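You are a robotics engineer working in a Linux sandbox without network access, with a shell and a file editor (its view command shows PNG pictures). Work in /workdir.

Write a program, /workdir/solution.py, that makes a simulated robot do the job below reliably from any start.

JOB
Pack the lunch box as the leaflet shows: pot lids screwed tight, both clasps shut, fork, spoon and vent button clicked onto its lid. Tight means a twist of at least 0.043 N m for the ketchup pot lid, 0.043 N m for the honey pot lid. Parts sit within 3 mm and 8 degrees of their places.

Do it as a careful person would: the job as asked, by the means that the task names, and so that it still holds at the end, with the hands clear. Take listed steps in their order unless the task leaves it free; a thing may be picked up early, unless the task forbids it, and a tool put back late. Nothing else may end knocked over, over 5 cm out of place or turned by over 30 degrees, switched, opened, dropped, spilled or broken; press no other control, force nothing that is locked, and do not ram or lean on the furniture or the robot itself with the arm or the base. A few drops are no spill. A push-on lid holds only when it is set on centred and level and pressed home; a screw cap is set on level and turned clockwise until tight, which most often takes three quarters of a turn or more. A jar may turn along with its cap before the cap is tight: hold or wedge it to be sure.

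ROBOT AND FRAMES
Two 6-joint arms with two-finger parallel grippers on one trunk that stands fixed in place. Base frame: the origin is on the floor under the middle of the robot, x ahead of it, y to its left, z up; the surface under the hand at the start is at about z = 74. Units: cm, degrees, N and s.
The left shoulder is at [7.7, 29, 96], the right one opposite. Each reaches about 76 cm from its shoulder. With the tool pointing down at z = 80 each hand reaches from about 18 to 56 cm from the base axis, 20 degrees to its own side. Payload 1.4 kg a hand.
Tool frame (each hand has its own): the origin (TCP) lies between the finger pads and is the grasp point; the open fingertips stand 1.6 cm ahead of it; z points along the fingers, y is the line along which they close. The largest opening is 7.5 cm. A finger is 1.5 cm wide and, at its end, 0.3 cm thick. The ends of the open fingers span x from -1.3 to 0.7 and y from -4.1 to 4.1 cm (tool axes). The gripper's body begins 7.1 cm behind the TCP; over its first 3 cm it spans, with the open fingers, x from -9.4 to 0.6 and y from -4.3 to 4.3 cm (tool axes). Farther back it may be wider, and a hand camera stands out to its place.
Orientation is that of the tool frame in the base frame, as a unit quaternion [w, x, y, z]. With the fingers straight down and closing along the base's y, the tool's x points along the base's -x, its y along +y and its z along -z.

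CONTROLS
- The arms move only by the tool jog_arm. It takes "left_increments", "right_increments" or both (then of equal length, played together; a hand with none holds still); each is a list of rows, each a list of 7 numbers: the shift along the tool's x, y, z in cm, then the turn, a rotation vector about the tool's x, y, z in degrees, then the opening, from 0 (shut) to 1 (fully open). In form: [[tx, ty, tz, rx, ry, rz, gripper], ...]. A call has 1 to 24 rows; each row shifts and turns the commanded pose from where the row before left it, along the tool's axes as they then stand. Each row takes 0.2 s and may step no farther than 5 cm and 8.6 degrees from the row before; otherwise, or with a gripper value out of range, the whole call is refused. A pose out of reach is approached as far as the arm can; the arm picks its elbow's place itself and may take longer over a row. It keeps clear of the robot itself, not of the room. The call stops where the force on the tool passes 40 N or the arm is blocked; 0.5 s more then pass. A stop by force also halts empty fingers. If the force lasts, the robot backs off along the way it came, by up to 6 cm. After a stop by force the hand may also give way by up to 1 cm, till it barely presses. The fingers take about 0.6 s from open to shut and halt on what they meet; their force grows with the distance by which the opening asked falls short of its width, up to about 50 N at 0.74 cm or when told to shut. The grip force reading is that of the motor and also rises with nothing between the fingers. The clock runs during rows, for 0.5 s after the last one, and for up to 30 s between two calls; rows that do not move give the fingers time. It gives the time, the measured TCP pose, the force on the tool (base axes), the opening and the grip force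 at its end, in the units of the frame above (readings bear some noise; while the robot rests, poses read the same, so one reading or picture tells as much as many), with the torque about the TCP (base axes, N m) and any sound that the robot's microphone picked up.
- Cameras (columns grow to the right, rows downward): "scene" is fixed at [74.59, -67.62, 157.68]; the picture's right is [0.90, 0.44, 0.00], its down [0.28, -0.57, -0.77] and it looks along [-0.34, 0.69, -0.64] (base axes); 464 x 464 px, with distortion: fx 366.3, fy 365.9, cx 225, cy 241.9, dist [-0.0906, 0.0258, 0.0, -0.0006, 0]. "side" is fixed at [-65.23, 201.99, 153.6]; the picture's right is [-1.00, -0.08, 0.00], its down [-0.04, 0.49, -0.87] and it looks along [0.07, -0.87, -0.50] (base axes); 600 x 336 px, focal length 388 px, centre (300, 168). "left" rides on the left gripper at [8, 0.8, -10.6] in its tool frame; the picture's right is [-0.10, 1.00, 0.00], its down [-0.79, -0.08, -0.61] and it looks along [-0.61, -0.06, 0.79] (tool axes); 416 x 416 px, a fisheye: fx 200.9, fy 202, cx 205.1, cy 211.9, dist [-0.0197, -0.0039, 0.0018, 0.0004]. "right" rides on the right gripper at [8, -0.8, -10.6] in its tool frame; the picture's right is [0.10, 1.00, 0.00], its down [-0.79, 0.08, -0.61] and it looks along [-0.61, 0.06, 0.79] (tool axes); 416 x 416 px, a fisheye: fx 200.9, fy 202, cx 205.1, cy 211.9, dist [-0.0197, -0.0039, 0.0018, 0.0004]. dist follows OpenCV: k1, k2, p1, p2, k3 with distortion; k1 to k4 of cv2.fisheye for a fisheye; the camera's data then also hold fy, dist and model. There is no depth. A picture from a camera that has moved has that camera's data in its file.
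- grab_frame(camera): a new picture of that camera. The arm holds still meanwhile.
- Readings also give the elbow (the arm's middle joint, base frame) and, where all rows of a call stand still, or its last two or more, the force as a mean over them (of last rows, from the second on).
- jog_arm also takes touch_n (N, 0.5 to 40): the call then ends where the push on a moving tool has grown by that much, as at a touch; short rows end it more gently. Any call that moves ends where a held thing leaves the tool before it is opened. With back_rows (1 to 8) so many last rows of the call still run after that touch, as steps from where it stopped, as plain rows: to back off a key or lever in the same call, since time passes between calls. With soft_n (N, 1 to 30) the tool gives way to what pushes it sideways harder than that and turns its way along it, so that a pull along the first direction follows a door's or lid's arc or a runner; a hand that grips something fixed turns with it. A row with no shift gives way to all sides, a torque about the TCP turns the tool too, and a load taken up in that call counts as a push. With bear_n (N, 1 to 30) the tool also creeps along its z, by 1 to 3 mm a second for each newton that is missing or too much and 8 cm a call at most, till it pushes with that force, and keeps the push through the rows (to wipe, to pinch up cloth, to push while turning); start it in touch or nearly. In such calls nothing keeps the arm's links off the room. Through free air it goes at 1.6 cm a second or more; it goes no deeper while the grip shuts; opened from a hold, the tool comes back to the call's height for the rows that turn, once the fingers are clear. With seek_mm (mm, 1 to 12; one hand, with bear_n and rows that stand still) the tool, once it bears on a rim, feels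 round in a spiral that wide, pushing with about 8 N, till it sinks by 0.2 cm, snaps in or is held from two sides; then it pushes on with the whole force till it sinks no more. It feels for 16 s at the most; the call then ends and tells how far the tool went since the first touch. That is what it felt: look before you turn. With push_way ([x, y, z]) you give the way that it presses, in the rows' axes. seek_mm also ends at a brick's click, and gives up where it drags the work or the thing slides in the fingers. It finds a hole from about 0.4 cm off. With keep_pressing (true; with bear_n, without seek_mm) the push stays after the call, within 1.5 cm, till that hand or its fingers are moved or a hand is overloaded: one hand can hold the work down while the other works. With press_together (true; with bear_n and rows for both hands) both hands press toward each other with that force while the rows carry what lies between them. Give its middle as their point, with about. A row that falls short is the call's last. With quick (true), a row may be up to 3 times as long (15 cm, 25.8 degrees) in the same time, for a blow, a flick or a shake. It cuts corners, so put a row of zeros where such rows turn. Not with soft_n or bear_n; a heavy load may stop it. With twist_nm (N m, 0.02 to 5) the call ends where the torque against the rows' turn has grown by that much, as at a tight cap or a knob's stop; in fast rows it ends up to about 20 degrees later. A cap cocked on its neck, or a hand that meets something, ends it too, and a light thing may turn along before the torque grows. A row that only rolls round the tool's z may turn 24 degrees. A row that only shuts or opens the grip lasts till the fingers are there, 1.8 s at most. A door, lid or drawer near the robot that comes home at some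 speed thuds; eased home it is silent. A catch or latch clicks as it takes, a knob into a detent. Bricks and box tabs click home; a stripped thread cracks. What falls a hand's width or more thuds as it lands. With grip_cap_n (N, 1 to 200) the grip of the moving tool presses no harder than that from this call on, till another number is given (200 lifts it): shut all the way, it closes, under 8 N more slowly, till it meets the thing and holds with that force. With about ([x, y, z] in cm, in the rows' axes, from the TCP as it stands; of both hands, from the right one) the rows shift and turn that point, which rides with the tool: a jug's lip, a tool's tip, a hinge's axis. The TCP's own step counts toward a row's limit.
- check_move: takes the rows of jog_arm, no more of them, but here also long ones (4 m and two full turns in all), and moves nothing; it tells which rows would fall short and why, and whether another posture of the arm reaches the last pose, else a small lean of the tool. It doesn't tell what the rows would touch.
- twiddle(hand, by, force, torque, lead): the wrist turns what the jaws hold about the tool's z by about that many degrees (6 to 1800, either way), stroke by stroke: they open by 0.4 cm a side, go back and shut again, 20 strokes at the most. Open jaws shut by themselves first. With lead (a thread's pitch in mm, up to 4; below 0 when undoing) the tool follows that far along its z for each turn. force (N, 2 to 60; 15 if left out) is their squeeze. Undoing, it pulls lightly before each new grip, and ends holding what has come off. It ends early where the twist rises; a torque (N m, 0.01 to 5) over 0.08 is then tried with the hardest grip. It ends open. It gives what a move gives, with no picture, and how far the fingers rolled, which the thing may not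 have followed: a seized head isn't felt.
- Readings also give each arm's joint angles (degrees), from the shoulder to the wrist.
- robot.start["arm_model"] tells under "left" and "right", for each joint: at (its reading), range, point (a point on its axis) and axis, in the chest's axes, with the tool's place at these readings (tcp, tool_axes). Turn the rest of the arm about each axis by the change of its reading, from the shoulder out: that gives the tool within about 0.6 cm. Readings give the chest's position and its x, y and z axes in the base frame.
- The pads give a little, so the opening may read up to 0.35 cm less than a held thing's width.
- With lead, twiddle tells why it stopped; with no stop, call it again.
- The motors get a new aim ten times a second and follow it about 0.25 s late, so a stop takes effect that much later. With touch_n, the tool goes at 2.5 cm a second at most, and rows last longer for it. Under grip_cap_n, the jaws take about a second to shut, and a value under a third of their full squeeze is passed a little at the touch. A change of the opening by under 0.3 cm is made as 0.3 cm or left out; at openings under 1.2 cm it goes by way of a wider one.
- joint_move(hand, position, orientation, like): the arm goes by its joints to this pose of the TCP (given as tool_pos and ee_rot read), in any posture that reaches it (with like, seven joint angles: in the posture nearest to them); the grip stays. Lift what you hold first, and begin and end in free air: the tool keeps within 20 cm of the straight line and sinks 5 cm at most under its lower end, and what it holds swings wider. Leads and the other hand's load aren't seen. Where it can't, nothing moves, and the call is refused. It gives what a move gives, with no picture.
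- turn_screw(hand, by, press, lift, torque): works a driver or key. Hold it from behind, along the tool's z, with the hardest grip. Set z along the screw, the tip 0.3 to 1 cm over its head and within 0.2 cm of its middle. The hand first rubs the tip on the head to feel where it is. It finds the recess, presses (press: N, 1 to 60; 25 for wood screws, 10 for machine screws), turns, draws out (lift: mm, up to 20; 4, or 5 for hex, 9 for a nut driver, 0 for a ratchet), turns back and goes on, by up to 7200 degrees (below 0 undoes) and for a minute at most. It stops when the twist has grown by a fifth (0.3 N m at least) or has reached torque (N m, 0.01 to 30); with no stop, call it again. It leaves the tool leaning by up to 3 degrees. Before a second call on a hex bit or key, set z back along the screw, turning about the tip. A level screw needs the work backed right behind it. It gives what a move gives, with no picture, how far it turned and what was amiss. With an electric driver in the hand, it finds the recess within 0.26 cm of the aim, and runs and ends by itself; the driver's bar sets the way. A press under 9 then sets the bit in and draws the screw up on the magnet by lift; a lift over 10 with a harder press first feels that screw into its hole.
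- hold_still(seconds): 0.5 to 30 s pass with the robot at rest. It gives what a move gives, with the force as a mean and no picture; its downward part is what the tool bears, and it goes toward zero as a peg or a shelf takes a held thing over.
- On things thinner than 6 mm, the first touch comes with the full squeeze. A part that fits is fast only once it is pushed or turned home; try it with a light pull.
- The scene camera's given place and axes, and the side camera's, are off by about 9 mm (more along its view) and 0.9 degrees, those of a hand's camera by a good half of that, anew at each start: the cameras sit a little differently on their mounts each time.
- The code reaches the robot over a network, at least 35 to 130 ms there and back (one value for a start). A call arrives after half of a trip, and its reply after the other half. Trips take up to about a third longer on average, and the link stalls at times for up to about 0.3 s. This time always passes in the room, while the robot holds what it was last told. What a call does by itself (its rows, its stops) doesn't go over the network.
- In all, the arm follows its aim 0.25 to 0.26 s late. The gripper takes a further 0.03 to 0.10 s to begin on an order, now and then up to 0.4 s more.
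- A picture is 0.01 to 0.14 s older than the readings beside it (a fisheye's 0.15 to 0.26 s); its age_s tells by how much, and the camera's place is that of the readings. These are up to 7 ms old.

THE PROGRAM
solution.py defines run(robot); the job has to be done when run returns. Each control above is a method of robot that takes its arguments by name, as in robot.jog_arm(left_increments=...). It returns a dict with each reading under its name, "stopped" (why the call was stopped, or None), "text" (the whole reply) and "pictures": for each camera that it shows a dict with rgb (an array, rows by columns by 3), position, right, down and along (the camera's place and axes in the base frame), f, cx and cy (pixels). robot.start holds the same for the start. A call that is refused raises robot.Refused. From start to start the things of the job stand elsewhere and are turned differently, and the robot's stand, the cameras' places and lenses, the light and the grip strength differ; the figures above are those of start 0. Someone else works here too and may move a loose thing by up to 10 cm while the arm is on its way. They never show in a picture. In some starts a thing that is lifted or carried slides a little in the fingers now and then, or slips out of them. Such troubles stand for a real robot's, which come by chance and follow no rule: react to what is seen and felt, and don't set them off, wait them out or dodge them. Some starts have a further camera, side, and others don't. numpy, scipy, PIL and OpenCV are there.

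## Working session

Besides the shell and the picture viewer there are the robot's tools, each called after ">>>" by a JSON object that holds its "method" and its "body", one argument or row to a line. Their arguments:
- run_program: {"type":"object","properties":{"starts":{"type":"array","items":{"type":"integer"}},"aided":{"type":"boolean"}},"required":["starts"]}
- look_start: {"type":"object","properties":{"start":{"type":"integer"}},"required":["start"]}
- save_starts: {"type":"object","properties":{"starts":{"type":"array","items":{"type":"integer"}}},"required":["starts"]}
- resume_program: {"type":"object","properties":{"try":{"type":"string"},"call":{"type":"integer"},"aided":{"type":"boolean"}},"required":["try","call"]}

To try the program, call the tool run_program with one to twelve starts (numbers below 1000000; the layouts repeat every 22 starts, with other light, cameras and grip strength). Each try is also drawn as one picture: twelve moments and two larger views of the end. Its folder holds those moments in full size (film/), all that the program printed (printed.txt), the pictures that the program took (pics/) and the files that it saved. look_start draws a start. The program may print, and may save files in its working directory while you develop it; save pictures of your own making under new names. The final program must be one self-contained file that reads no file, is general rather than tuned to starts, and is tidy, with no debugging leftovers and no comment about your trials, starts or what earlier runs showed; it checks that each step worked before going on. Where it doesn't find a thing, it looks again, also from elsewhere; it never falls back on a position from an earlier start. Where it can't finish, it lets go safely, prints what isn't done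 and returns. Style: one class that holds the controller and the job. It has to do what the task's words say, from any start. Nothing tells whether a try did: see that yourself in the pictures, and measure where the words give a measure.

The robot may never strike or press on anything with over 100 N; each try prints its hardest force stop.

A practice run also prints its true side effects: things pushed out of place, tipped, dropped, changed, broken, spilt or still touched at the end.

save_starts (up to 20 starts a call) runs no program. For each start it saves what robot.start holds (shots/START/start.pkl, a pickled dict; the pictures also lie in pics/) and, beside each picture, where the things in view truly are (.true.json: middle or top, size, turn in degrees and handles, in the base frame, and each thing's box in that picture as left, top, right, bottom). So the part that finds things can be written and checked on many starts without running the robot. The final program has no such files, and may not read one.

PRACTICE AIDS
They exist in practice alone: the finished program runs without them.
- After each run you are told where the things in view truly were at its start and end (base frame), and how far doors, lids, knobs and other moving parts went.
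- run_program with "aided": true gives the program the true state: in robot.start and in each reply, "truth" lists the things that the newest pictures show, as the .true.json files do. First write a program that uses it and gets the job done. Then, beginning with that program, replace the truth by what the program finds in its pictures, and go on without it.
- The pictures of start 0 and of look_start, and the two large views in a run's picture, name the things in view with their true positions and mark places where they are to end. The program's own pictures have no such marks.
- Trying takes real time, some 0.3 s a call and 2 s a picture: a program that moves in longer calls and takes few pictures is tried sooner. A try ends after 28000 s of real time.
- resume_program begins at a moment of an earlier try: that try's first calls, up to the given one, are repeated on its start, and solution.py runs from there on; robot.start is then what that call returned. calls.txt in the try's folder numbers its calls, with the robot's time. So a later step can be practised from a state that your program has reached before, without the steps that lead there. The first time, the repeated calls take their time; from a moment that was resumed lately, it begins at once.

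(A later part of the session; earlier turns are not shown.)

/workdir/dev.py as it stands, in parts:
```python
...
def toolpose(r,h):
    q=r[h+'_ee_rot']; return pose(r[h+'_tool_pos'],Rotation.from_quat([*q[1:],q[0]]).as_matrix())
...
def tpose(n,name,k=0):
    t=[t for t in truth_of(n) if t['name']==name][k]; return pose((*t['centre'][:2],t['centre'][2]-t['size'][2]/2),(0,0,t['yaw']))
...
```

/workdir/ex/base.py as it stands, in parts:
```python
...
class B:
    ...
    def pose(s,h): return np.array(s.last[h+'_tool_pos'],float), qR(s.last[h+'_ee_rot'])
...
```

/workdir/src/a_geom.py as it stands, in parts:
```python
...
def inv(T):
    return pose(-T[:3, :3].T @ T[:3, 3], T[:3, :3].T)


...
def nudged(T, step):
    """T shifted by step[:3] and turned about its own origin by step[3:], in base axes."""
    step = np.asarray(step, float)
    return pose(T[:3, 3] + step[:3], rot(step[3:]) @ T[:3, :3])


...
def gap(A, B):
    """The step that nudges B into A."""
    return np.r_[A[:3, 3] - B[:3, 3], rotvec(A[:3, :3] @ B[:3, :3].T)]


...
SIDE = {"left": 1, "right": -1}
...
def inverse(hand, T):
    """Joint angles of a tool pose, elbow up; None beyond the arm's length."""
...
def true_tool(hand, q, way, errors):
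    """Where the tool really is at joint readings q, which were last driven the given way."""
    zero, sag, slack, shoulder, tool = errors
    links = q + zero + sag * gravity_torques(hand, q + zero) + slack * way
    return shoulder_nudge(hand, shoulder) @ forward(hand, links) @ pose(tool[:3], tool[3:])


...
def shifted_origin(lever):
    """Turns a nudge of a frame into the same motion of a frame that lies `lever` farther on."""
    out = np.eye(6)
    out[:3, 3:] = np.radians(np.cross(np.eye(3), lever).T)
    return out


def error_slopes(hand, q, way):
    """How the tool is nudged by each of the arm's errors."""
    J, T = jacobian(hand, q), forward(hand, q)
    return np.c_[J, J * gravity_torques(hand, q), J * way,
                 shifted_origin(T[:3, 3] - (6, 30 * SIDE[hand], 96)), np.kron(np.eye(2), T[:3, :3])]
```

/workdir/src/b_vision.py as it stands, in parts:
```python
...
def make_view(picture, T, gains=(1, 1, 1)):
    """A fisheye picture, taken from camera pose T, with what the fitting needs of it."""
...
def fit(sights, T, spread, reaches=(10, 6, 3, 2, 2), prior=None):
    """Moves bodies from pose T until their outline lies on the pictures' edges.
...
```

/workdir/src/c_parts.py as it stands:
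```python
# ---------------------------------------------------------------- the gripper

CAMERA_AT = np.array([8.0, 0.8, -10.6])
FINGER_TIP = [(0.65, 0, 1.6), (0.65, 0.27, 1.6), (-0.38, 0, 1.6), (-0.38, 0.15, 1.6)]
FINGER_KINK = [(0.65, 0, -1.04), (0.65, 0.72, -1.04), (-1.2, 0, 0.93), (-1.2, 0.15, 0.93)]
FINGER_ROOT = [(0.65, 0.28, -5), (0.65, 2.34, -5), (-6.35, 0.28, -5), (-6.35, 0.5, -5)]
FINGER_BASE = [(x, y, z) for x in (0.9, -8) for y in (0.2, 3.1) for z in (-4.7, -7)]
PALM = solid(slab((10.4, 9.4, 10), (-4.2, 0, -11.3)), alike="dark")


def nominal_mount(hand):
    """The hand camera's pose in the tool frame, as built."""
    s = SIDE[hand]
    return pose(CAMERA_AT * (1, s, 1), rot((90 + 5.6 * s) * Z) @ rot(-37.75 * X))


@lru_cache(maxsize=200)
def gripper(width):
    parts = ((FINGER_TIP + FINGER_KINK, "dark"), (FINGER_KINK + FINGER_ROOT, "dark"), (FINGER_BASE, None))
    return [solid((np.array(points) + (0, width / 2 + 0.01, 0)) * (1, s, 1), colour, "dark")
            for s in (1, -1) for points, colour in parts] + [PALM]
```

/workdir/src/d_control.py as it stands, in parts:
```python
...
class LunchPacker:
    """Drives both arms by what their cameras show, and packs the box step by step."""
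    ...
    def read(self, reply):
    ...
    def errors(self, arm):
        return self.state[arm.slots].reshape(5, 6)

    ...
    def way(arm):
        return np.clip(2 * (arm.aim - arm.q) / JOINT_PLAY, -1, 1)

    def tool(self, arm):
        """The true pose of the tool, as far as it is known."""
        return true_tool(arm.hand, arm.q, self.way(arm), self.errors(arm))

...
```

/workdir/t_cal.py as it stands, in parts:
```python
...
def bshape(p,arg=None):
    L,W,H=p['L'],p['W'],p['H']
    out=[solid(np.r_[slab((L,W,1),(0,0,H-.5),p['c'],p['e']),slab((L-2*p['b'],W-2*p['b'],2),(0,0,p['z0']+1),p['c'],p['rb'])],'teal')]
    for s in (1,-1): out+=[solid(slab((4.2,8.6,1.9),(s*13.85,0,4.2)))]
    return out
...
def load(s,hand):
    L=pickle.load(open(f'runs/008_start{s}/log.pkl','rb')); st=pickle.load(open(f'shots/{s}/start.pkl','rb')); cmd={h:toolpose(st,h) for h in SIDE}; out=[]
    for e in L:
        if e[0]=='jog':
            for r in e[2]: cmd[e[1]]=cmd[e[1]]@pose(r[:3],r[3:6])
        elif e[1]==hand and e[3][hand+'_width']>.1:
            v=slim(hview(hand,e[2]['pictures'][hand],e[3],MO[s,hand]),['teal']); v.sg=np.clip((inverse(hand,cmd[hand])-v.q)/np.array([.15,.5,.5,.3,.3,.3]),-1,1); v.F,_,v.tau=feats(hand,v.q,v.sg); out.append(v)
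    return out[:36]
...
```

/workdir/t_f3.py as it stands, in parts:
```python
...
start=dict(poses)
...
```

View /workdir/start0/pics/000_scene.png

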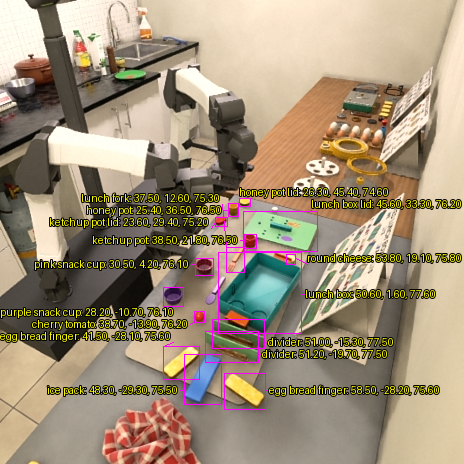

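```bash
cd /workdir && cat show.py crop.py lay.py ortho.py t_cal.py; python3 lay.py 0; ls v runs
```

```text
import sys,pickle,cv2,numpy as np
def pics(run):
    L=pickle.load(open(f'{run}/log.pkl','rb'))
    return [(e[1],e[2]['pictures'][e[1]],e[3]) for e in L if e[0]=='pic']
def sheet(ims,cols,out):
    while len(ims)%cols: ims.append(ims[0]*0)
    cv2.imwrite(out,np.vstack([np.hstack(ims[i:i+cols]) for i in range(0,len(ims),cols)]))
if __name__=='__main__':
    P=pics(sys.argv[1]); sc=float(sys.argv[2]); cols=int(sys.argv[3]); y0=int(sys.argv[4]); ims=[]
    for i in map(int,sys.argv[5:]):
        im=np.ascontiguousarray(P[i][1]['rgb'][::-1,::-1,::-1][y0:])
        im=cv2.resize(im,None,fx=sc,fy=sc,interpolation=cv2.INTER_CUBIC); cv2.putText(im,str(i),(5,im.shape[0]-10),0,1,(255,255,255),2); ims.append(im)
    sheet(ims,cols,'v/a.png')
import sys
from dev import *
# crop.py RUN scale w h cols  idx:x:y ...  (x,y centre in upright picture pixels)
P=runpics(sys.argv[1]); sc,w,h,cols=map(int,sys.argv[2:6]); ims=[]
for a in sys.argv[6:]:
    i,x,y=map(int,a.split(':')); im=np.pad(P[i][1]['rgb'][::-1,::-1,::-1],((200,200),(200,200),(0,0)))
    c=im[y+200-h//2:y+200+h//2,x+200-w//2:x+200+w//2]; c=(255*(c/255.)**0.8).astype(np.uint8)
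    ims.append(label(cv2.resize(c,None,fx=sc,fy=sc,interpolation=cv2.INTER_LANCZOS4),a))
sheet(ims,cols)
import json,glob,pickle,sys
import numpy as np
for s in map(int,sys.argv[1:]):
    th={}
    for f in glob.glob(f'shots/{s}/pics/*.true.json'):
        for t in json.load(open(f))['things']:
            th[(t['name'],tuple(t.get('centre',t.get('top',[]))))]=t
    st=pickle.load(open(f'shots/{s}/start.pkl','rb'))
    print('==',s,st['left_tool_pos'],st['right_tool_pos'],st['chest position'],list(st['pictures']))
    for k in sorted(th):
        t=th[k]
        print('  ',t['name'],t['centre'],t['size'],t['yaw'],t['tilt'],t['foot_top_z'],{a:b for a,b in t.items() if a not in('name','centre','size','yaw','tilt','foot_top_z','box')} or '')
import sys,json,cv2,numpy as np
from cam import *
def ortho(n,sc=4):
    im=cv2.imread(f'shots/{n}/pics/000_scene.png'); d=json.load(open(f'shots/{n}/pics/000_scene.json')); tr=json.load(open(f'shots/{n}/pics/000_scene.true.json'))['things']
    R=np.array([d['right'],d['down'],d['along']]); K=np.array([[d['f'],0,d['cx']],[0,d.get('fy',d['f']),d['cy']],[0,0,1]]); D=np.array(d.get('dist',[0]*5),float)
    P=np.array([t['centre'] for t in tr if 'box' in t]); px=np.array([[(t['box'][0]+t['box'][2])/2,(t['box'][1]+t['box'][3])/2] for t in tr if 'box' in t])
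    r=cv2.Rodrigues(R)[0]; t=-R@np.array(d['position'])
    q=cv2.projectPoints(P,r,t,K,D)[0][:,0]; sh=np.median(px-q,0)
    xs=np.arange(85,10,-1/sc); ys=np.arange(65,-70,-1/sc); G=np.stack(np.meshgrid(xs,ys,indexing='ij'),-1)
    G=np.concatenate([G,np.full(G.shape[:2]+(1,),74.8)],-1)
    m=(cv2.projectPoints(G.reshape(-1,3),r,t,K,D)[0][:,0]+sh).reshape(G.shape[:2]+(2,)).astype(np.float32)
    o=cv2.remap(im,m,None,cv2.INTER_CUBIC)
    f=lambda x,y:(int((65-y)*sc),int((85-x)*sc))
    for x in range(20,90,10):
        for y in range(-60,70,10): cv2.circle(o,f(x,y),2 if y else 3,(0,0,0) if x!=40 else (0,0,255),-1)
    for s in (1,-1): cv2.circle(o,f(6,30*s),int(50*sc),(255,255,255),1)
    cv2.putText(o,f"{n} {tr[0]['centre'][:2]} {tr[0]['yaw']}",(4,20),0,.6,(0,0,0),4);cv2.putText(o,f"{n} {tr[0]['centre'][:2]} {tr[0]['yaw']}",(4,20),0,.6,(255,255,255),1)
    return o
ims=[ortho(int(a)) for a in sys.argv[1:]]
while len(ims)%3: ims.append(ims[0]*0)
cv2.imwrite('v/a.png',np.vstack([np.hstack(ims[i:i+3]) for i in range(0,len(ims),3)]))
from dev import *
MO=pickle.load(open('mounts.pkl','rb'))
def bshape(p,arg=None):
    L,W,H=p['L'],p['W'],p['H']
    out=[solid(np.r_[slab((L,W,1),(0,0,H-.5),p['c'],p['e']),slab((L-2*p['b'],W-2*p['b'],2),(0,0,p['z0']+1),p['c'],p['rb'])],'teal')]
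    for s in (1,-1): out+=[solid(slab((4.2,8.6,1.9),(s*13.85,0,4.2)))]
    return out
par=dict(L=23.5,W=14.97,H=5.6,c=.87,b=.155,z0=0,rb=.33,e=.08)
def feats(h,q,sg):
    pl,ax,T=chain(h,q); tcp=T[:3,3]
    J=np.c_[np.cross(np.radians(ax),tcp-pl),ax].T
    pts=[((pl[1]+pl[2])/2,1.4,1),((pl[2]+pl[3])/2,1.0,2),(pl[3]*.5+pl[4]*.5,.47,3),(pl[4],.4,4),(carry(T,[-4.4,0,-10]),.7,5)]
    tau=np.array([sum(m*9.81*np.cross(p-pl[j],-Z)@ax[j]/100 for p,m,k in pts if k>=j) for j in range(6)])
    F={}
    for j in range(6): F['o%d'%j]=(J[:,j],1.5)
    for j in range(1,6): F['g%d'%j]=(J[:,j]*tau[j],(.2,.2,.2,1,1,1)[j])
    for j in range(6): F['b%d'%j]=(J[:,j]*sg[j],.3)
    for j in (4,5): F['s%d'%j]=(J[:,j]*np.tanh(tau[j]/.03),.3)
    for j in range(6): F['k%d'%j]=(J[:,j]*(q[j]-(25,40,65,60,90,0)[j])/57.3,.5)
    for i,a in enumerate((X,Y,Z)):
        F['p%d'%i]=(np.r_[a,0,0,0],.2); F['r%d'%i]=(np.r_[np.cross(np.radians(a),tcp-pl[0]),a],.3)
        F['m%d'%i]=(np.r_[0,0,0,T[:3,i]],.3); F['t%d'%i]=(np.r_[T[:3,i],0,0,0],.1)
    F['l1']=(np.r_[unit(pl[2]-pl[1]),0,0,0],.1);F['l2']=(np.r_[unit(pl[3]-pl[2]),0,0,0],.1)
    return F,T,tau
def load(s,hand):
    L=pickle.load(open(f'runs/008_start{s}/log.pkl','rb')); st=pickle.load(open(f'shots/{s}/start.pkl','rb')); cmd={h:toolpose(st,h) for h in SIDE}; out=[]
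    for e in L:
        if e[0]=='jog':
            for r in e[2]: cmd[e[1]]=cmd[e[1]]@pose(r[:3],r[3:6])
        elif e[1]==hand and e[3][hand+'_width']>.1:
            v=slim(hview(hand,e[2]['pictures'][hand],e[3],MO[s,hand]),['teal']); v.sg=np.clip((inverse(hand,cmd[hand])-v.q)/np.array([.15,.5,.5,.3,.3,.3]),-1,1); v.F,_,v.tau=feats(hand,v.q,v.sg); out.append(v)
    return out[:36]
def solve(V,T0,B,keys,x=None,reaches=(24,20,16,12,8,6,4,3,3,2,2)):
    names=[k for k in V[0].F if k[0] in keys or k in keys]; sig=np.array([V[0].F[k][1] for k in names]); x=np.array([(x or {}).get(k,0.) for k in names])
    for reach in reaches:
        terms=[]
        for v in V:
            A=np.array([v.F[k][0] for k in names]).T; tool=nudged(v.tool,A@x); w=reframed(v,tool@inv(v.tool)); w.tool=tool; v.w=w
            l=outline(w,B,T0); e,wt=find_edges(w,l,reach); terms.append((-slopes(w,l,tool)@A,e,wt))
        S,e,wt=map(np.concatenate,zip(*terms)); step=0*x
        for width in (reach,.5*reach,.3*reach):
            t=wt/(1+((e-S@step)/max(width,.8))**2)**2/max(1.5,reach*.5)**2; N=S.T@(S*t[:,None])+np.diag(1/sig**2); step=np.linalg.solve(N,S.T@(t*e)-x/sig**2)
        x=x+step
    r=e-S@step; m=wt*(np.abs(r)<1.2)
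    return dict(zip(names,x)),m.mean(),np.sqrt(m@r**2/m.sum())
if __name__=='__main__':
  B=bshape(par); keep={}
  for s in (0,3,9):
    for h in SIDE:
        V=load(s,h); T0=tpose(s,'lunch box'); x,a,b=solve(V,T0,B,'opr'); print(s,h,'opr %.3f %.3f'%(a,b),end=' | ')
        for keys in ('oprm','oprmg','oprmgt','oprmgtb','oprmgts','oprmgtk','oprmgtl','oprmgtbskl'):
            y,a,b=solve(V,T0,B,keys,x,(4,3,3,2,2)); print(keys,'%.3f %.3f'%(a,b),end=' | ')
        print('\n  ',' '.join('%s %.2f'%kv for kv in y.items())); keep[s,h]=y
  pickle.dump(keep,open('cal.pkl','wb'))
== 0 [30.63, 13.0, 100.3] [30.64, -14.04, 97.73] [0.01, -0.01, 96.01] ['scene', 'right', 'left', 'side']
   cherry tomato [38.7, -13.9, 76.2] [3.0, 3.0, 2.8] -88.0 0 [74.8, 77.6] 
   divider [51.0, -15.3, 77.5] [0.4, 14.2, 4.5] -88.0 0 [75.3, 79.8] 
   divider [51.2, -19.7, 77.5] [0.4, 14.2, 4.5] -88.0 0 [75.3, 79.8] 
   egg bread finger [41.5, -28.1, 75.6] [3.5, 9.7, 1.6] 163.0 0 [74.8, 76.4] 
   egg bread finger [58.5, -28.2, 75.6] [3.5, 9.7, 1.6] -102.0 0 [74.8, 76.4] 
   honey pot [25.4, 36.5, 76.5] [4.1, 4.1, 3.4] 170.0 0 [74.8, 78.2] 
   honey pot lid [26.3, 45.4, 74.6] [4.3, 4.3, 1.2] 23.0 0 [74.0, 75.2] 
   ice pack [48.3, -29.3, 75.5] [4.2, 12.5, 1.4] -177.0 0 [74.8, 76.2] 
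   ketchup pot [38.5, 21.8, 76.5] [4.1, 4.1, 3.4] 92.0 0 [74.8, 78.2] 
   ketchup pot lid [23.6, 29.4, 75.2] [4.3, 4.3, 1.2] -61.0 18 [73.7, 76.7] 
   lunch box [50.6, 1.6, 77.6] [23.5, 15.0, 5.6] -96.0 0 [74.8, 80.4] 
   lunch box lid [45.6, 33.3, 76.2] [23.7, 15.2, 2.8] 2.0 0 [74.8, 77.6] 
   lunch fork [37.5, 12.6, 75.3] [11.4, 2.1, 1.1] -88.0 0 [74.8, 75.9] 
   pink snack cup [30.5, 4.2, 76.1] [5.6, 5.6, 2.6] -113.0 0 [74.8, 77.4] 
   purple snack cup [28.2, -10.7, 76.1] [5.6, 5.6, 2.6] 140.0 0 [74.8, 77.4] 
   round cheese [53.8, 19.1, 75.8] [3.4, 3.4, 2.0] -90.0 0 [74.8, 76.8] 
runs:
002_start1
004_start0
005_start0
006_start0
007_start0
008_start0
008_start3
008_start9
009_start0

v:
a.png
b.png
c.png
d.png
e.png
junk.pkl
leaf0.png
leaf1.png
leaf10.png
leaf11.png
leaf12.png
leaf13.png
leaf14.png
leaf2.png
leaf3.png
leaf4.png
leaf5.png
leaf6.png
leaf7.png
leaf8.png
leaf9.png
```

```bash
cd /workdir && python3 show.py runs/007_start0 1.3 3 0 0 1 2 3 4 5 6 7 8 && cp v/a.png v/b.png && python3 show.py runs/007_start0 1.3 3 0 9 10 11 12 13 14 15 19 20
```

```text
(no output)
```

View /workdir/v/b.png

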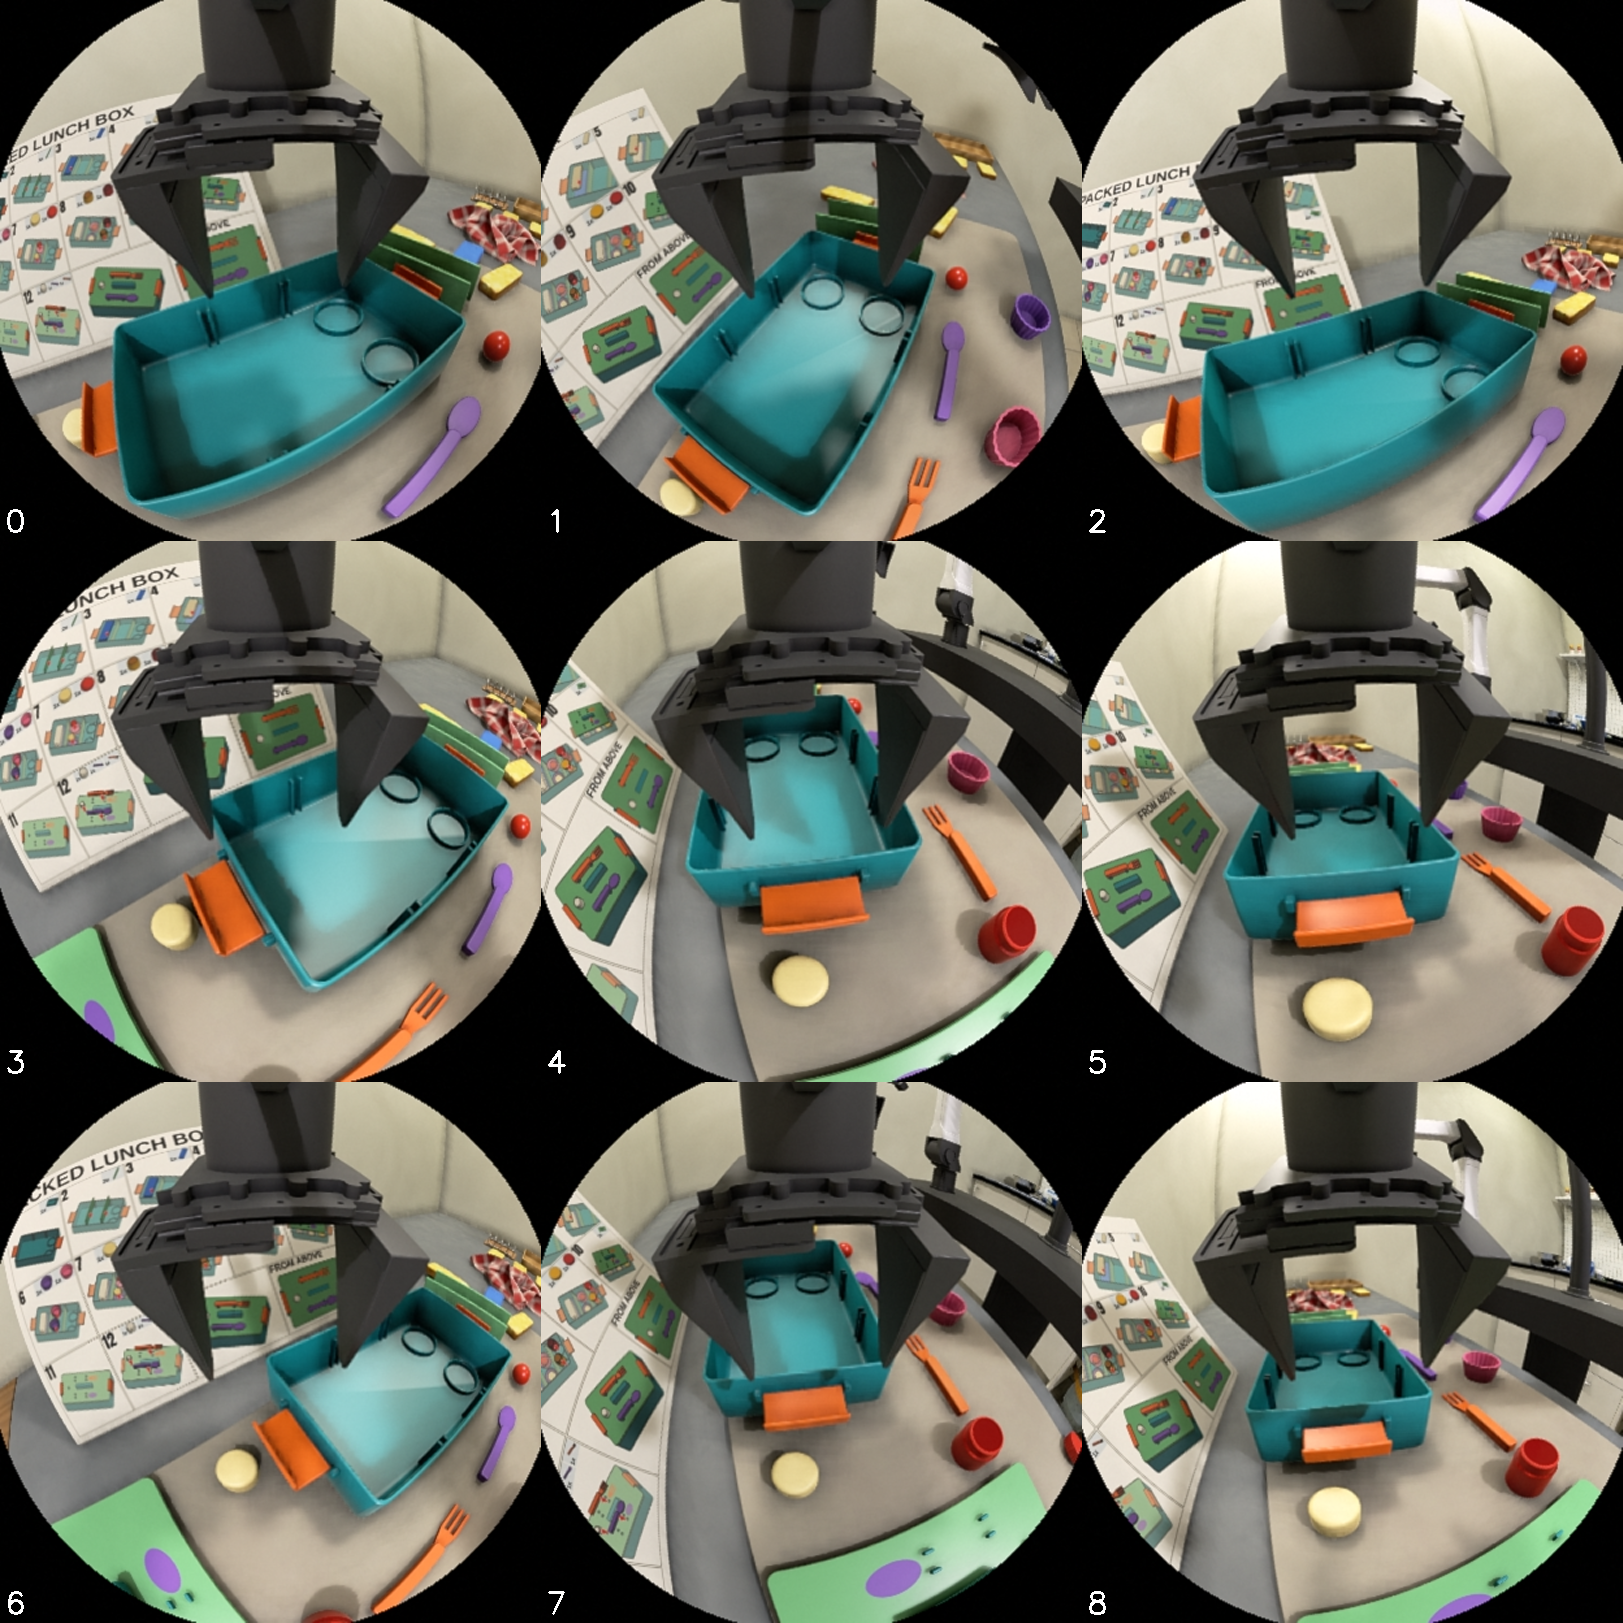

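View /workdir/v/a.png

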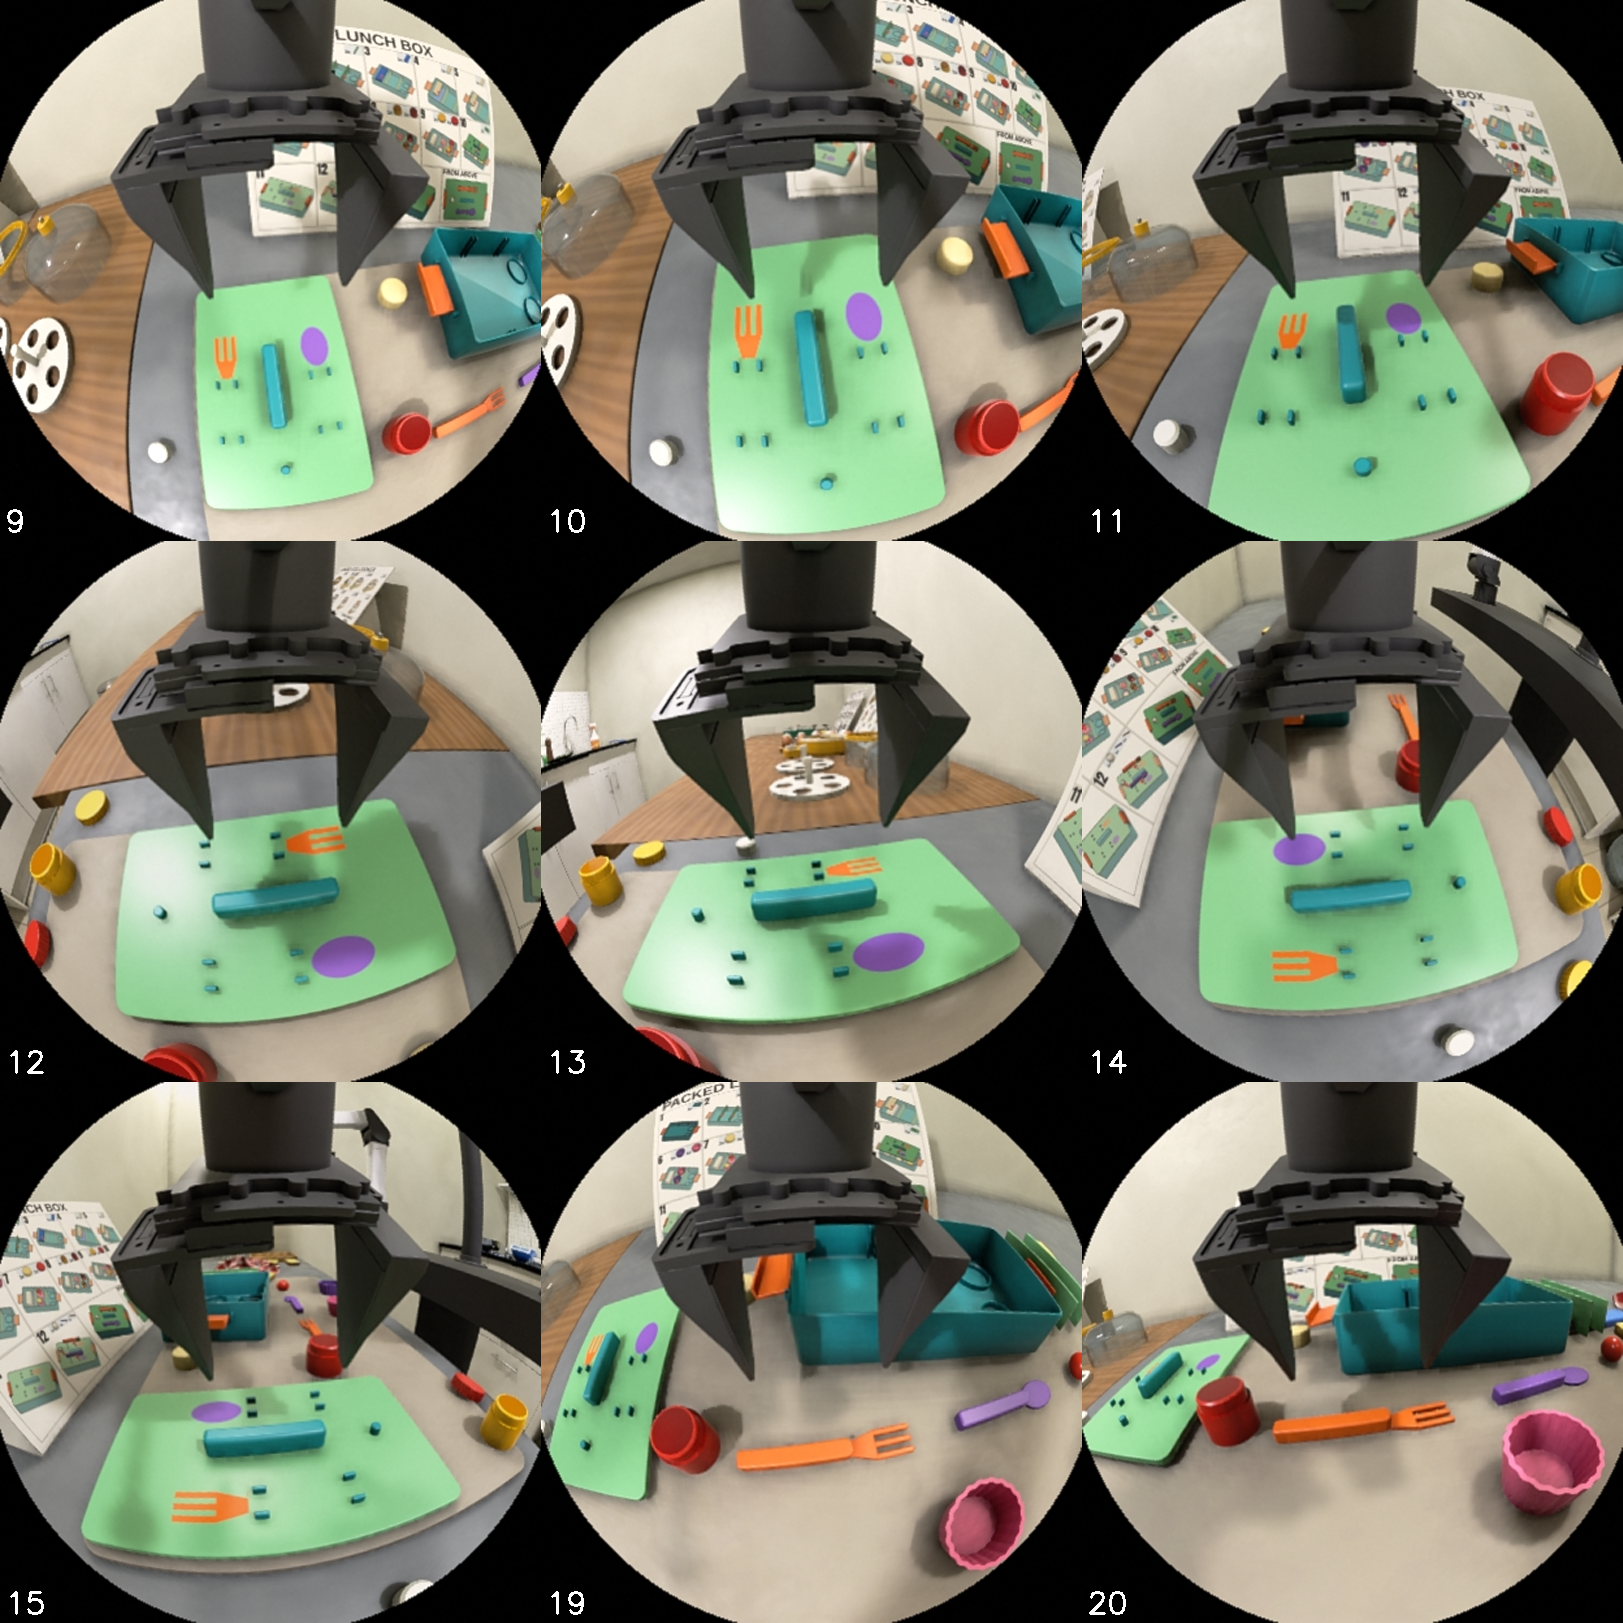

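```bash
cd /workdir && cat t_f3.py; cat ex/e1.py; python3 - <<'E'
import pickle
for s in (0,1,2,3,9,14):
    st=pickle.load(open(f'shots/{s}/start.pkl','rb'))
    print(s,st['chest position'],st['chest axes'],st['left_tool_pos'],st['right_tool_pos'])
print(st.keys())
E
```

```text
from dev import *
def fshape(p,w):
    out=[]
    for s in (1,-1):
        def S(pts,c='dark',a=None): return solid([(x,s*(w/2+y+p['d']),z) for x,y,z in pts],c,a)
        zt=1.6
        tip=[(p['xf'],0,zt),(p['xf'],p['t0'],zt),(p['xb'],0,zt),(p['xb'],.15,zt),(p['xf'],0,p['z1']),(p['xf'],p['t1'],p['z1']),(p['xk'],0,p['zk']),(p['xk'],.15,p['zk'])]
        main=[(p['xf'],0,p['z1']),(p['xf'],p['t1'],p['z1']),(p['xk'],0,p['zk']),(p['xk'],.15,p['zk']),(p['xf'],p['g'],-5),(p['xf'],p['t2'],-5),(p['xe'],p['g'],-5),(p['xe'],p['g']+.2,-5)]
        base=[(x,y,z) for x in (p['xf']+.3,-8) for y in (.2,3.3) for z in (-4.6,-7)]
        out+=[S(tip),S(main),S(base,None,'dark')]
    return out+[solid(slab((10,9,10),(-4.2,0,-11.3)),None,'dark')]
par=dict(xf=.65,t0=.27,xb=-.35,z1=-1,t1=.7,xk=-1.15,zk=.95,t2=2.34,xe=-6.4,g=.3,d=0)
obs=[];poses={};spreads={}
def add(g,h,p,w):
    v=make_view(p,nominal_mount(h)); v.rgb=v.rgb.astype(np.uint8); tint(v,'dark'); v.hsv=v.soft=None
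    obs.append((v,g,round(w,2))); poses[g]=np.eye(4); spreads[g]=(.35,.35,.35,.6,.6,.6)
for s in (0,3,9):
    for i,(h,p,r) in enumerate(runpics(f'runs/008_start{s}')):
        if i%37<12: add((s,h),h,p,r[h+'_width'])
for s in range(10,26):
    st=pickle.load(open(f'shots/{s}/start.pkl','rb'))
    for h in SIDE: add((s,h),h,st['pictures'][h],7.5)
# move the frame's origin to the camera so that the priors are independent
C=pose((8,0,-10.6)); 
def shape(p,w): return [solid(carry(inv(C),b.points),b.colour,b.alike) for b in fshape(p,w)]
for g in poses:
    f=fit([(v,shape(par,w)) for v,gg,w in obs if gg==g],C,spreads[g],(16,10,6,4)); poses[g]=f.T
import dev
start=dict(poses)
par,po=bundle(shape,par,obs,start,spreads,(4,3,3,2,2,2),psig=1,prior={g:C for g in poses},fixed=('xf',))
pickle.dump({g:C@inv(po[g])@inv(C)@C@inv(C) for g in po},open('v/junk.pkl','wb'));pickle.dump({g:C@inv(po[g])@nominal_mount(g[1]) for g in po},open('mounts.pkl','wb'))
G=np.array([gap(po[g],C) for g in po]); print(G[:6]); print('mean',G.mean(0),'sd',G.std(0))
sheet([draw(obs[i][0],[(shape(par,obs[i][2]),po[obs[i][1]])],4,(100,165,345,300)) for i in (0,3,4,12,39,42)],2)
import pickle
def toolpose(r,h):
    q=r[h+'_ee_rot']; return pose(r[h+'_tool_pos'],Rotation.from_quat([*q[1:],q[0]]).as_matrix())
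PLAY=np.array([.3,.8,.9,.6,.45,.5])
class E:
    def __init__(s,robot):
        s.r=robot; s.last=robot.start; s.log=[]; s.g={h:1. for h in SIDE}
        s.cmd={h:toolpose(s.last,h) for h in SIDE}
    def ok(s,h,T,m=3):
        q=inverse(h,T); return q is not None and (q>JOINT_LOW+m).all() and (q<JOINT_HIGH-m).all()
    def go(s,h,T,g=None,wait=1,step=3.5,**k):
        if g is not None: s.g[h]=g
        A=s.cmd[h]; q0,q1=inverse(h,A),inverse(h,T)
        n=int(np.ceil(max(norm(T[:3,3]-A[:3,3])/step,np.abs(q1-q0).max()/6,norm(gap(T,A)[3:])/6,1))); rows=[]
        for i in range(1,n+1):
            B=pose(A[:3,3]+(T[:3,3]-A[:3,3])*i/n,forward(h,q0+(q1-q0)*i/n)[:3,:3])
            m=int(np.ceil(max(norm(gap(B,s.cmd[h])[3:])/8.4,1))); C0=s.cmd[h]
            for j in range(1,m+1):
                C=between(C0,B,j/m); D=inv(s.cmd[h])@C; rows.append([*map(float,D[:3,3]),*map(float,rotvec(D)),s.g[h]]); s.cmd[h]=C
        rows+=[[0,0,0,0,0,0,s.g[h]]]*wait
        for i in range(0,len(rows),24):
            s.last=s.r.jog_arm(**{h+'_increments':rows[i:i+24]},**k)
            s.log.append(('jog',h,rows[i:i+24],k,{a:b for a,b in s.last.items() if a!='pictures'}))
            if s.last['stopped']: print('STOP',s.last['stopped']); s.cmd[h]=toolpose(s.last,h); break
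    def pic(s,c):
        r=s.r.grab_frame(camera=c); s.log.append(('pic',c,r,{a:b for a,b in s.last.items() if a!='pictures'}))
def run(robot):
    b=E(robot); rng=np.random.default_rng(1)
    tr=[t for t in robot.start['truth']['things'] if t['name']=='lunch box'][0] if isinstance(robot.start['truth'],dict) else [t for t in robot.start['truth'] if t['name']=='lunch box'][0]
    c=np.array(tr['centre']); print(tr)
    home={h:pose((27,34*SIDE[h],100),tool_axes()) for h in SIDE}
    for h in SIDE: b.go(h,home[h])
    for h in SIDE:
        n=0
        while n<36:
            R=tool_axes(rng.uniform(-130,130),0); lean_=rng.uniform(0,35); az=np.degrees(np.arctan2(c[1]-30*SIDE[h],c[0]-6))+rng.uniform(-40,40)
            R=rot(rot(az*Z)@(-lean_*Y))@R
            T=pose((rng.uniform(25,c[0]+3),c[1]+rng.uniform(-22,22),rng.uniform(86,99)),R)
            if not b.ok(h,T,6): continue
            cam=carry(T,[8,0,-10.6]); d=T[:3,:3].T@(c-cam); a=np.degrees(np.arctan2(-d[0],d[2])); s_=np.degrees(np.arctan2(d[1],np.hypot(d[0],d[2])))
            if not(0<a<38 and abs(s_)<28 and norm(d)<38) or cam[0]<22 or cam[2]<88: continue
            pts=carry(T,[[-9.4,4.5,-7],[-9.4,-4.5,-7],[0,4,1.6],[0,-4,1.6],[10,0,-10]])
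            if (pts[:,0]>c[0]+10+(pts[:,2]-75)*.5).any(): continue
            b.go(h,T,g=[1,1,.75,.5,.25,1][n%6],wait=3); b.pic(h); n+=1
        b.go(h,pose((36,20*SIDE[h],98),tool_axes(0,20)),g=1)
        b.go(h,home[h],g=0,wait=3); b.pic(h); b.go(h,home[h],g=1)
    pickle.dump(b.log,open('log.pkl','wb'))
0 [0.01, -0.01, 96.01] [[1.0, 0.0004, 0.0], [-0.0004, 1.0, 0.0], [0.0, 0.0, 1.0]] [30.63, 13.0, 100.3] [30.64, -14.04, 97.73]
1 [0.01, 0.0, 96.0] [[1.0, 0.0, 0.0], [0.0, 1.0, 0.0], [0.0, 0.0, 1.0]] [27.4, 0.62, 97.54] [27.89, -27.79, 100.38]
2 [-0.01, -0.01, 95.98] [[1.0, 0.0, 0.0], [0.0, 1.0, 0.0], [0.0, 0.0, 1.0]] [27.24, 2.8, 97.48] [19.92, -52.2, 100.44]
3 [0.03, -0.0, 96.0] [[1.0, 0.0, 0.0], [0.0, 1.0, 0.0], [0.0, 0.0, 1.0]] [27.31, 1.83, 97.49] [29.42, -26.13, 102.06]
9 [-0.01, 0.01, 96.0] [[1.0, 0.0, 0.0], [0.0, 1.0, 0.0], [0.0, 0.0, 1.0]] [26.83, 5.67, 97.53] [30.94, -28.75, 97.5]
14 [0.01, 0.01, 96.0] [[1.0, 0.0004, 0.0], [-0.0004, 1.0, 0.0], [0.0, 0.0, 1.0]] [25.61, 46.74, 101.83] [31.69, -10.64, 97.42]
dict_keys(['stopped', 'text', 'clock', 'left_tool_pos', 'left_ee_rot', 'left_wrist_force', 'left_torque', 'left_width', 'left_grasp_force', 'left_joint angles', 'left_elbow', 'right_tool_pos', 'right_ee_rot', 'right_wrist_force', 'right_torque', 'right_width', 'right_grasp_force', 'right_joint angles', 'right_elbow', 'chest position', 'chest axes', 'pictures', 'arm_model'])
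```

```bash
cd /workdir && cat > src/e_see.py <<'E'
    # ------------------------------------------------------------ seeing

    def look(self, arm):
        picture = self.robot.grab_frame(camera=arm.hand)["pictures"][arm.hand]
        view = make_view(picture, np.eye(4), arm.gains)
        view.arm, view.q, view.way, view.width = arm, arm.q.copy(), self.way(arm), arm.width
        return self.placed(view)

    def placed(self, view):
        """Gives a view its camera's pose, by the present calibration."""
        view.tool = true_tool(view.arm.hand, view.q, view.way, self.errors(view.arm))
        view.T = view.tool @ view.arm.mount
        view.blockers = [(body, view.tool) for body in gripper(round(view.width, 1))]
        return view

    def fit_mount(self, arm, views):
        """Finds how the camera sits on the hand from where it sees the fingers."""
        built = nominal_mount(arm.hand)
        lever = shifted_origin(-built[:3, 3])
        sights = [(Record(**{**vars(view), "T": built, "blockers": []}), gripper(round(view.width, 1)))
                  for view in views]
        found = fit(sights, np.eye(4), lever @ np.diag(MOUNT_SPREAD ** 2) @ lever.T, (16, 10, 6, 4, 3, 2, 2))
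        arm.mount = inv(found.T) @ built
        return found

    def box_doubt(self, view):
        """How the unknowns shift the box in a view, and how far off it may therefore be seen."""
        lever = shifted_origin(self.box.T[:3, 3] - view.tool[:3, 3])
        slope = np.zeros((6, len(self.doubt)))
        slope[:, view.arm.slots] = -lever @ error_slopes(view.arm.hand, view.q, view.way)
        slope[:, -6:] = np.eye(6)
        return slope, slope @ self.doubt @ slope.T + lever @ np.diag(POSE_NOISE ** 2) @ lever.T

    def learn(self, view, found):
        """Lets a fit of the box improve both the arm's calibration and the box's pose."""
        slope, spread = self.box_doubt(view)
        gain = self.doubt @ slope.T @ np.linalg.inv(spread)
        step = gain @ gap(found.T, self.box.T)
        self.doubt -= gain @ (spread - found.cov) @ gain.T
        self.state += step[:-6]
        self.box.T = nudged(self.box.T, step[-6:])
E
cat >> src/c_parts.py <<'E'


MOUNT_SPREAD = np.array([0.4, 0.4, 0.5, 0.3, 0.3, 0.3])
POSE_NOISE = np.array([0.04, 0.04, 0.04, 0.12, 0.12, 0.12])
E
sed -n 1,71p ex/base.py | grep -n "log.append"
cat > dev2.py <<'E'
from dev import *
def packer(start,robot=None):
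    s=''.join(open(f).read().strip('\n')+'\n\n' for f in sorted(glob.glob('/workdir/src/[d-y]_*.py')))
    import dev
    exec(compile(s,'cls','exec'),vars(dev))
    return dev.LunchPacker(robot or Record(start=start))
def logviews(p,run,s):
    L=pickle.load(open(f'{run}/log.pkl','rb')); st=pickle.load(open(f'shots/{s}/start.pkl','rb')); cmd={h:toolpose(st,h) for h in SIDE}; out=[]
    for e in L:
        if e[0]=='jog':
            for r in e[2]: cmd[e[1]]=cmd[e[1]]@pose(r[:3],r[3:6])
        elif e[0]=='pic' and e[1] in SIDE:
            arm=p.arms[list(SIDE).index(e[1])]; p.read(e[3]); arm.aim=inverse(e[1],cmd[e[1]])
            if arm.aim is None or np.abs(arm.aim-arm.q).max()>3: arm.aim=arm.q
            p.robot=Record(grab_frame=lambda camera:e[2]); out.append(p.look(arm))
    return out
E
cat > t_ekf.py <<'E'
from dev2 import *
from t_cal import bshape,par
B=bshape(par)
for s in (0,3,9):
    p=packer(pickle.load(open(f'shots/{s}/start.pkl','rb'))); V=logviews(p,f'runs/008_start{s}',s); T0=tpose(s,'lunch box')
    for arm in p.arms:
        f=p.fit_mount(arm,[v for v in V if v.arm is arm][:6]); print(f.support,f.miss,gap(arm.mount,pickle.load(open('mounts.pkl','rb'))[s,arm.hand]))
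    P0=p.doubt.copy(); P0[-6:,-6:]=np.diag([3,3,.02,.05,.05,5])**2; p.box=Record(T=T0.copy())
    order=[V[i+37*k] for i in range(36) for k in (0,1)]
    for n in (16,16,72):
        p.doubt=P0.copy(); o=[]; t=time.time()
        for v in order[:n]:
            p.placed(v); S=p.box_doubt(v)[1]; big=np.sqrt(S[0,0]+S[1,1])>.5
            f=fit([(v,B)],p.box.T,S,(24,20,16,12,8,6,4,3,2,2) if big else (5,3,2,2))
            c=inv(v.tool)@f.T; d=gap(v.tool,p.box.T@inv(c)); o.append(np.r_[d,f.support,f.miss])
            if f.support>.5: p.learn(v,f)
        o=np.array(o); print(s,n,'box err',gap(p.box.T,T0),'rms',np.sqrt((o[n//2:,:6]**2).mean(0)),'sup',o[:,6].min().round(2),o[:,6].mean().round(2),'t %.1f'%(time.time()-t))
    if s==0:
        pickle.dump((p.state,[a.mount for a in p.arms],p.box.T),open('cal0.pkl','wb'))
    del V,order
E
python3 t_ekf.py
```

```text
25:            s.log.append(('jog',h,rows[i:i+24],k,{a:b for a,b in s.last.items() if a!='pictures'}))
34:        r=s.r.grab_frame(camera=c); s.log.append(('pic',c,r,{a:b for a,b in s.last.items() if a!='pictures'})); return r
0.9151809 0.23297283677124922 [-0.    0.    0.    0.01  0.03 -0.01]
0.85591227 0.2664757503665047 [-0.01  0.   -0.01 -0.03  0.09  0.02]
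0 16 box err [0.19 0.63 0.   0.   0.02 0.72] rms [0.08 0.03 0.04 0.18 0.11 0.08] sup 0.8 0.94 t 0.2
0 16 box err [0.23 0.65 0.   0.01 0.04 0.76] rms [0.06 0.04 0.04 0.17 0.09 0.07] sup 0.8 0.94 t 0.2
0 72 box err [0.21 0.69 0.01 0.01 0.07 0.99] rms [0.07 0.06 0.04 0.12 0.1  0.11] sup 0.02 0.9 t 0.9
0.828582 0.2162173906852175 [-0.    0.    0.01  0.01 -0.   -0.  ]
0.8717315 0.27673318802139873 [-0.01  0.03  0.01  0.06  0.01  0.09]
3 16 box err [-0.12  0.35 -0.    0.02  0.    0.53] rms [0.08 0.09 0.05 0.22 0.12 0.1 ] sup 0.69 0.89 t 0.2
3 16 box err [-0.11  0.32 -0.    0.04  0.01  0.53] rms [0.07 0.08 0.04 0.21 0.11 0.1 ] sup 0.69 0.89 t 0.2
3 72 box err [-0.16  0.52  0.    0.05  0.04  0.72] rms [0.06 0.05 0.03 0.11 0.1  0.1 ] sup 0.61 0.87 t 0.9
0.88517445 0.2942500372444292 [-0.01  0.    0.03  0.01 -0.02  0.03]
0.8950839 0.2635301152100242 [-0.02 -0.02  0.02 -0.04  0.07 -0.05]
9 16 box err [-0.08 -0.41 -0.    0.01  0.02 -0.68] rms [0.08 0.04 0.03 0.14 0.14 0.1 ] sup 0.68 0.91 t 0.2
9 16 box err [-0.14 -0.43 -0.    0.01  0.03 -0.78] rms [0.07 0.03 0.04 0.13 0.13 0.1 ] sup 0.68 0.91 t 0.2
9 72 box err [-0.16 -0.49  0.    0.    0.05 -0.66] rms [0.05 0.05 0.04 0.09 0.08 0.09] sup 0.63 0.89 t 0.9
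```

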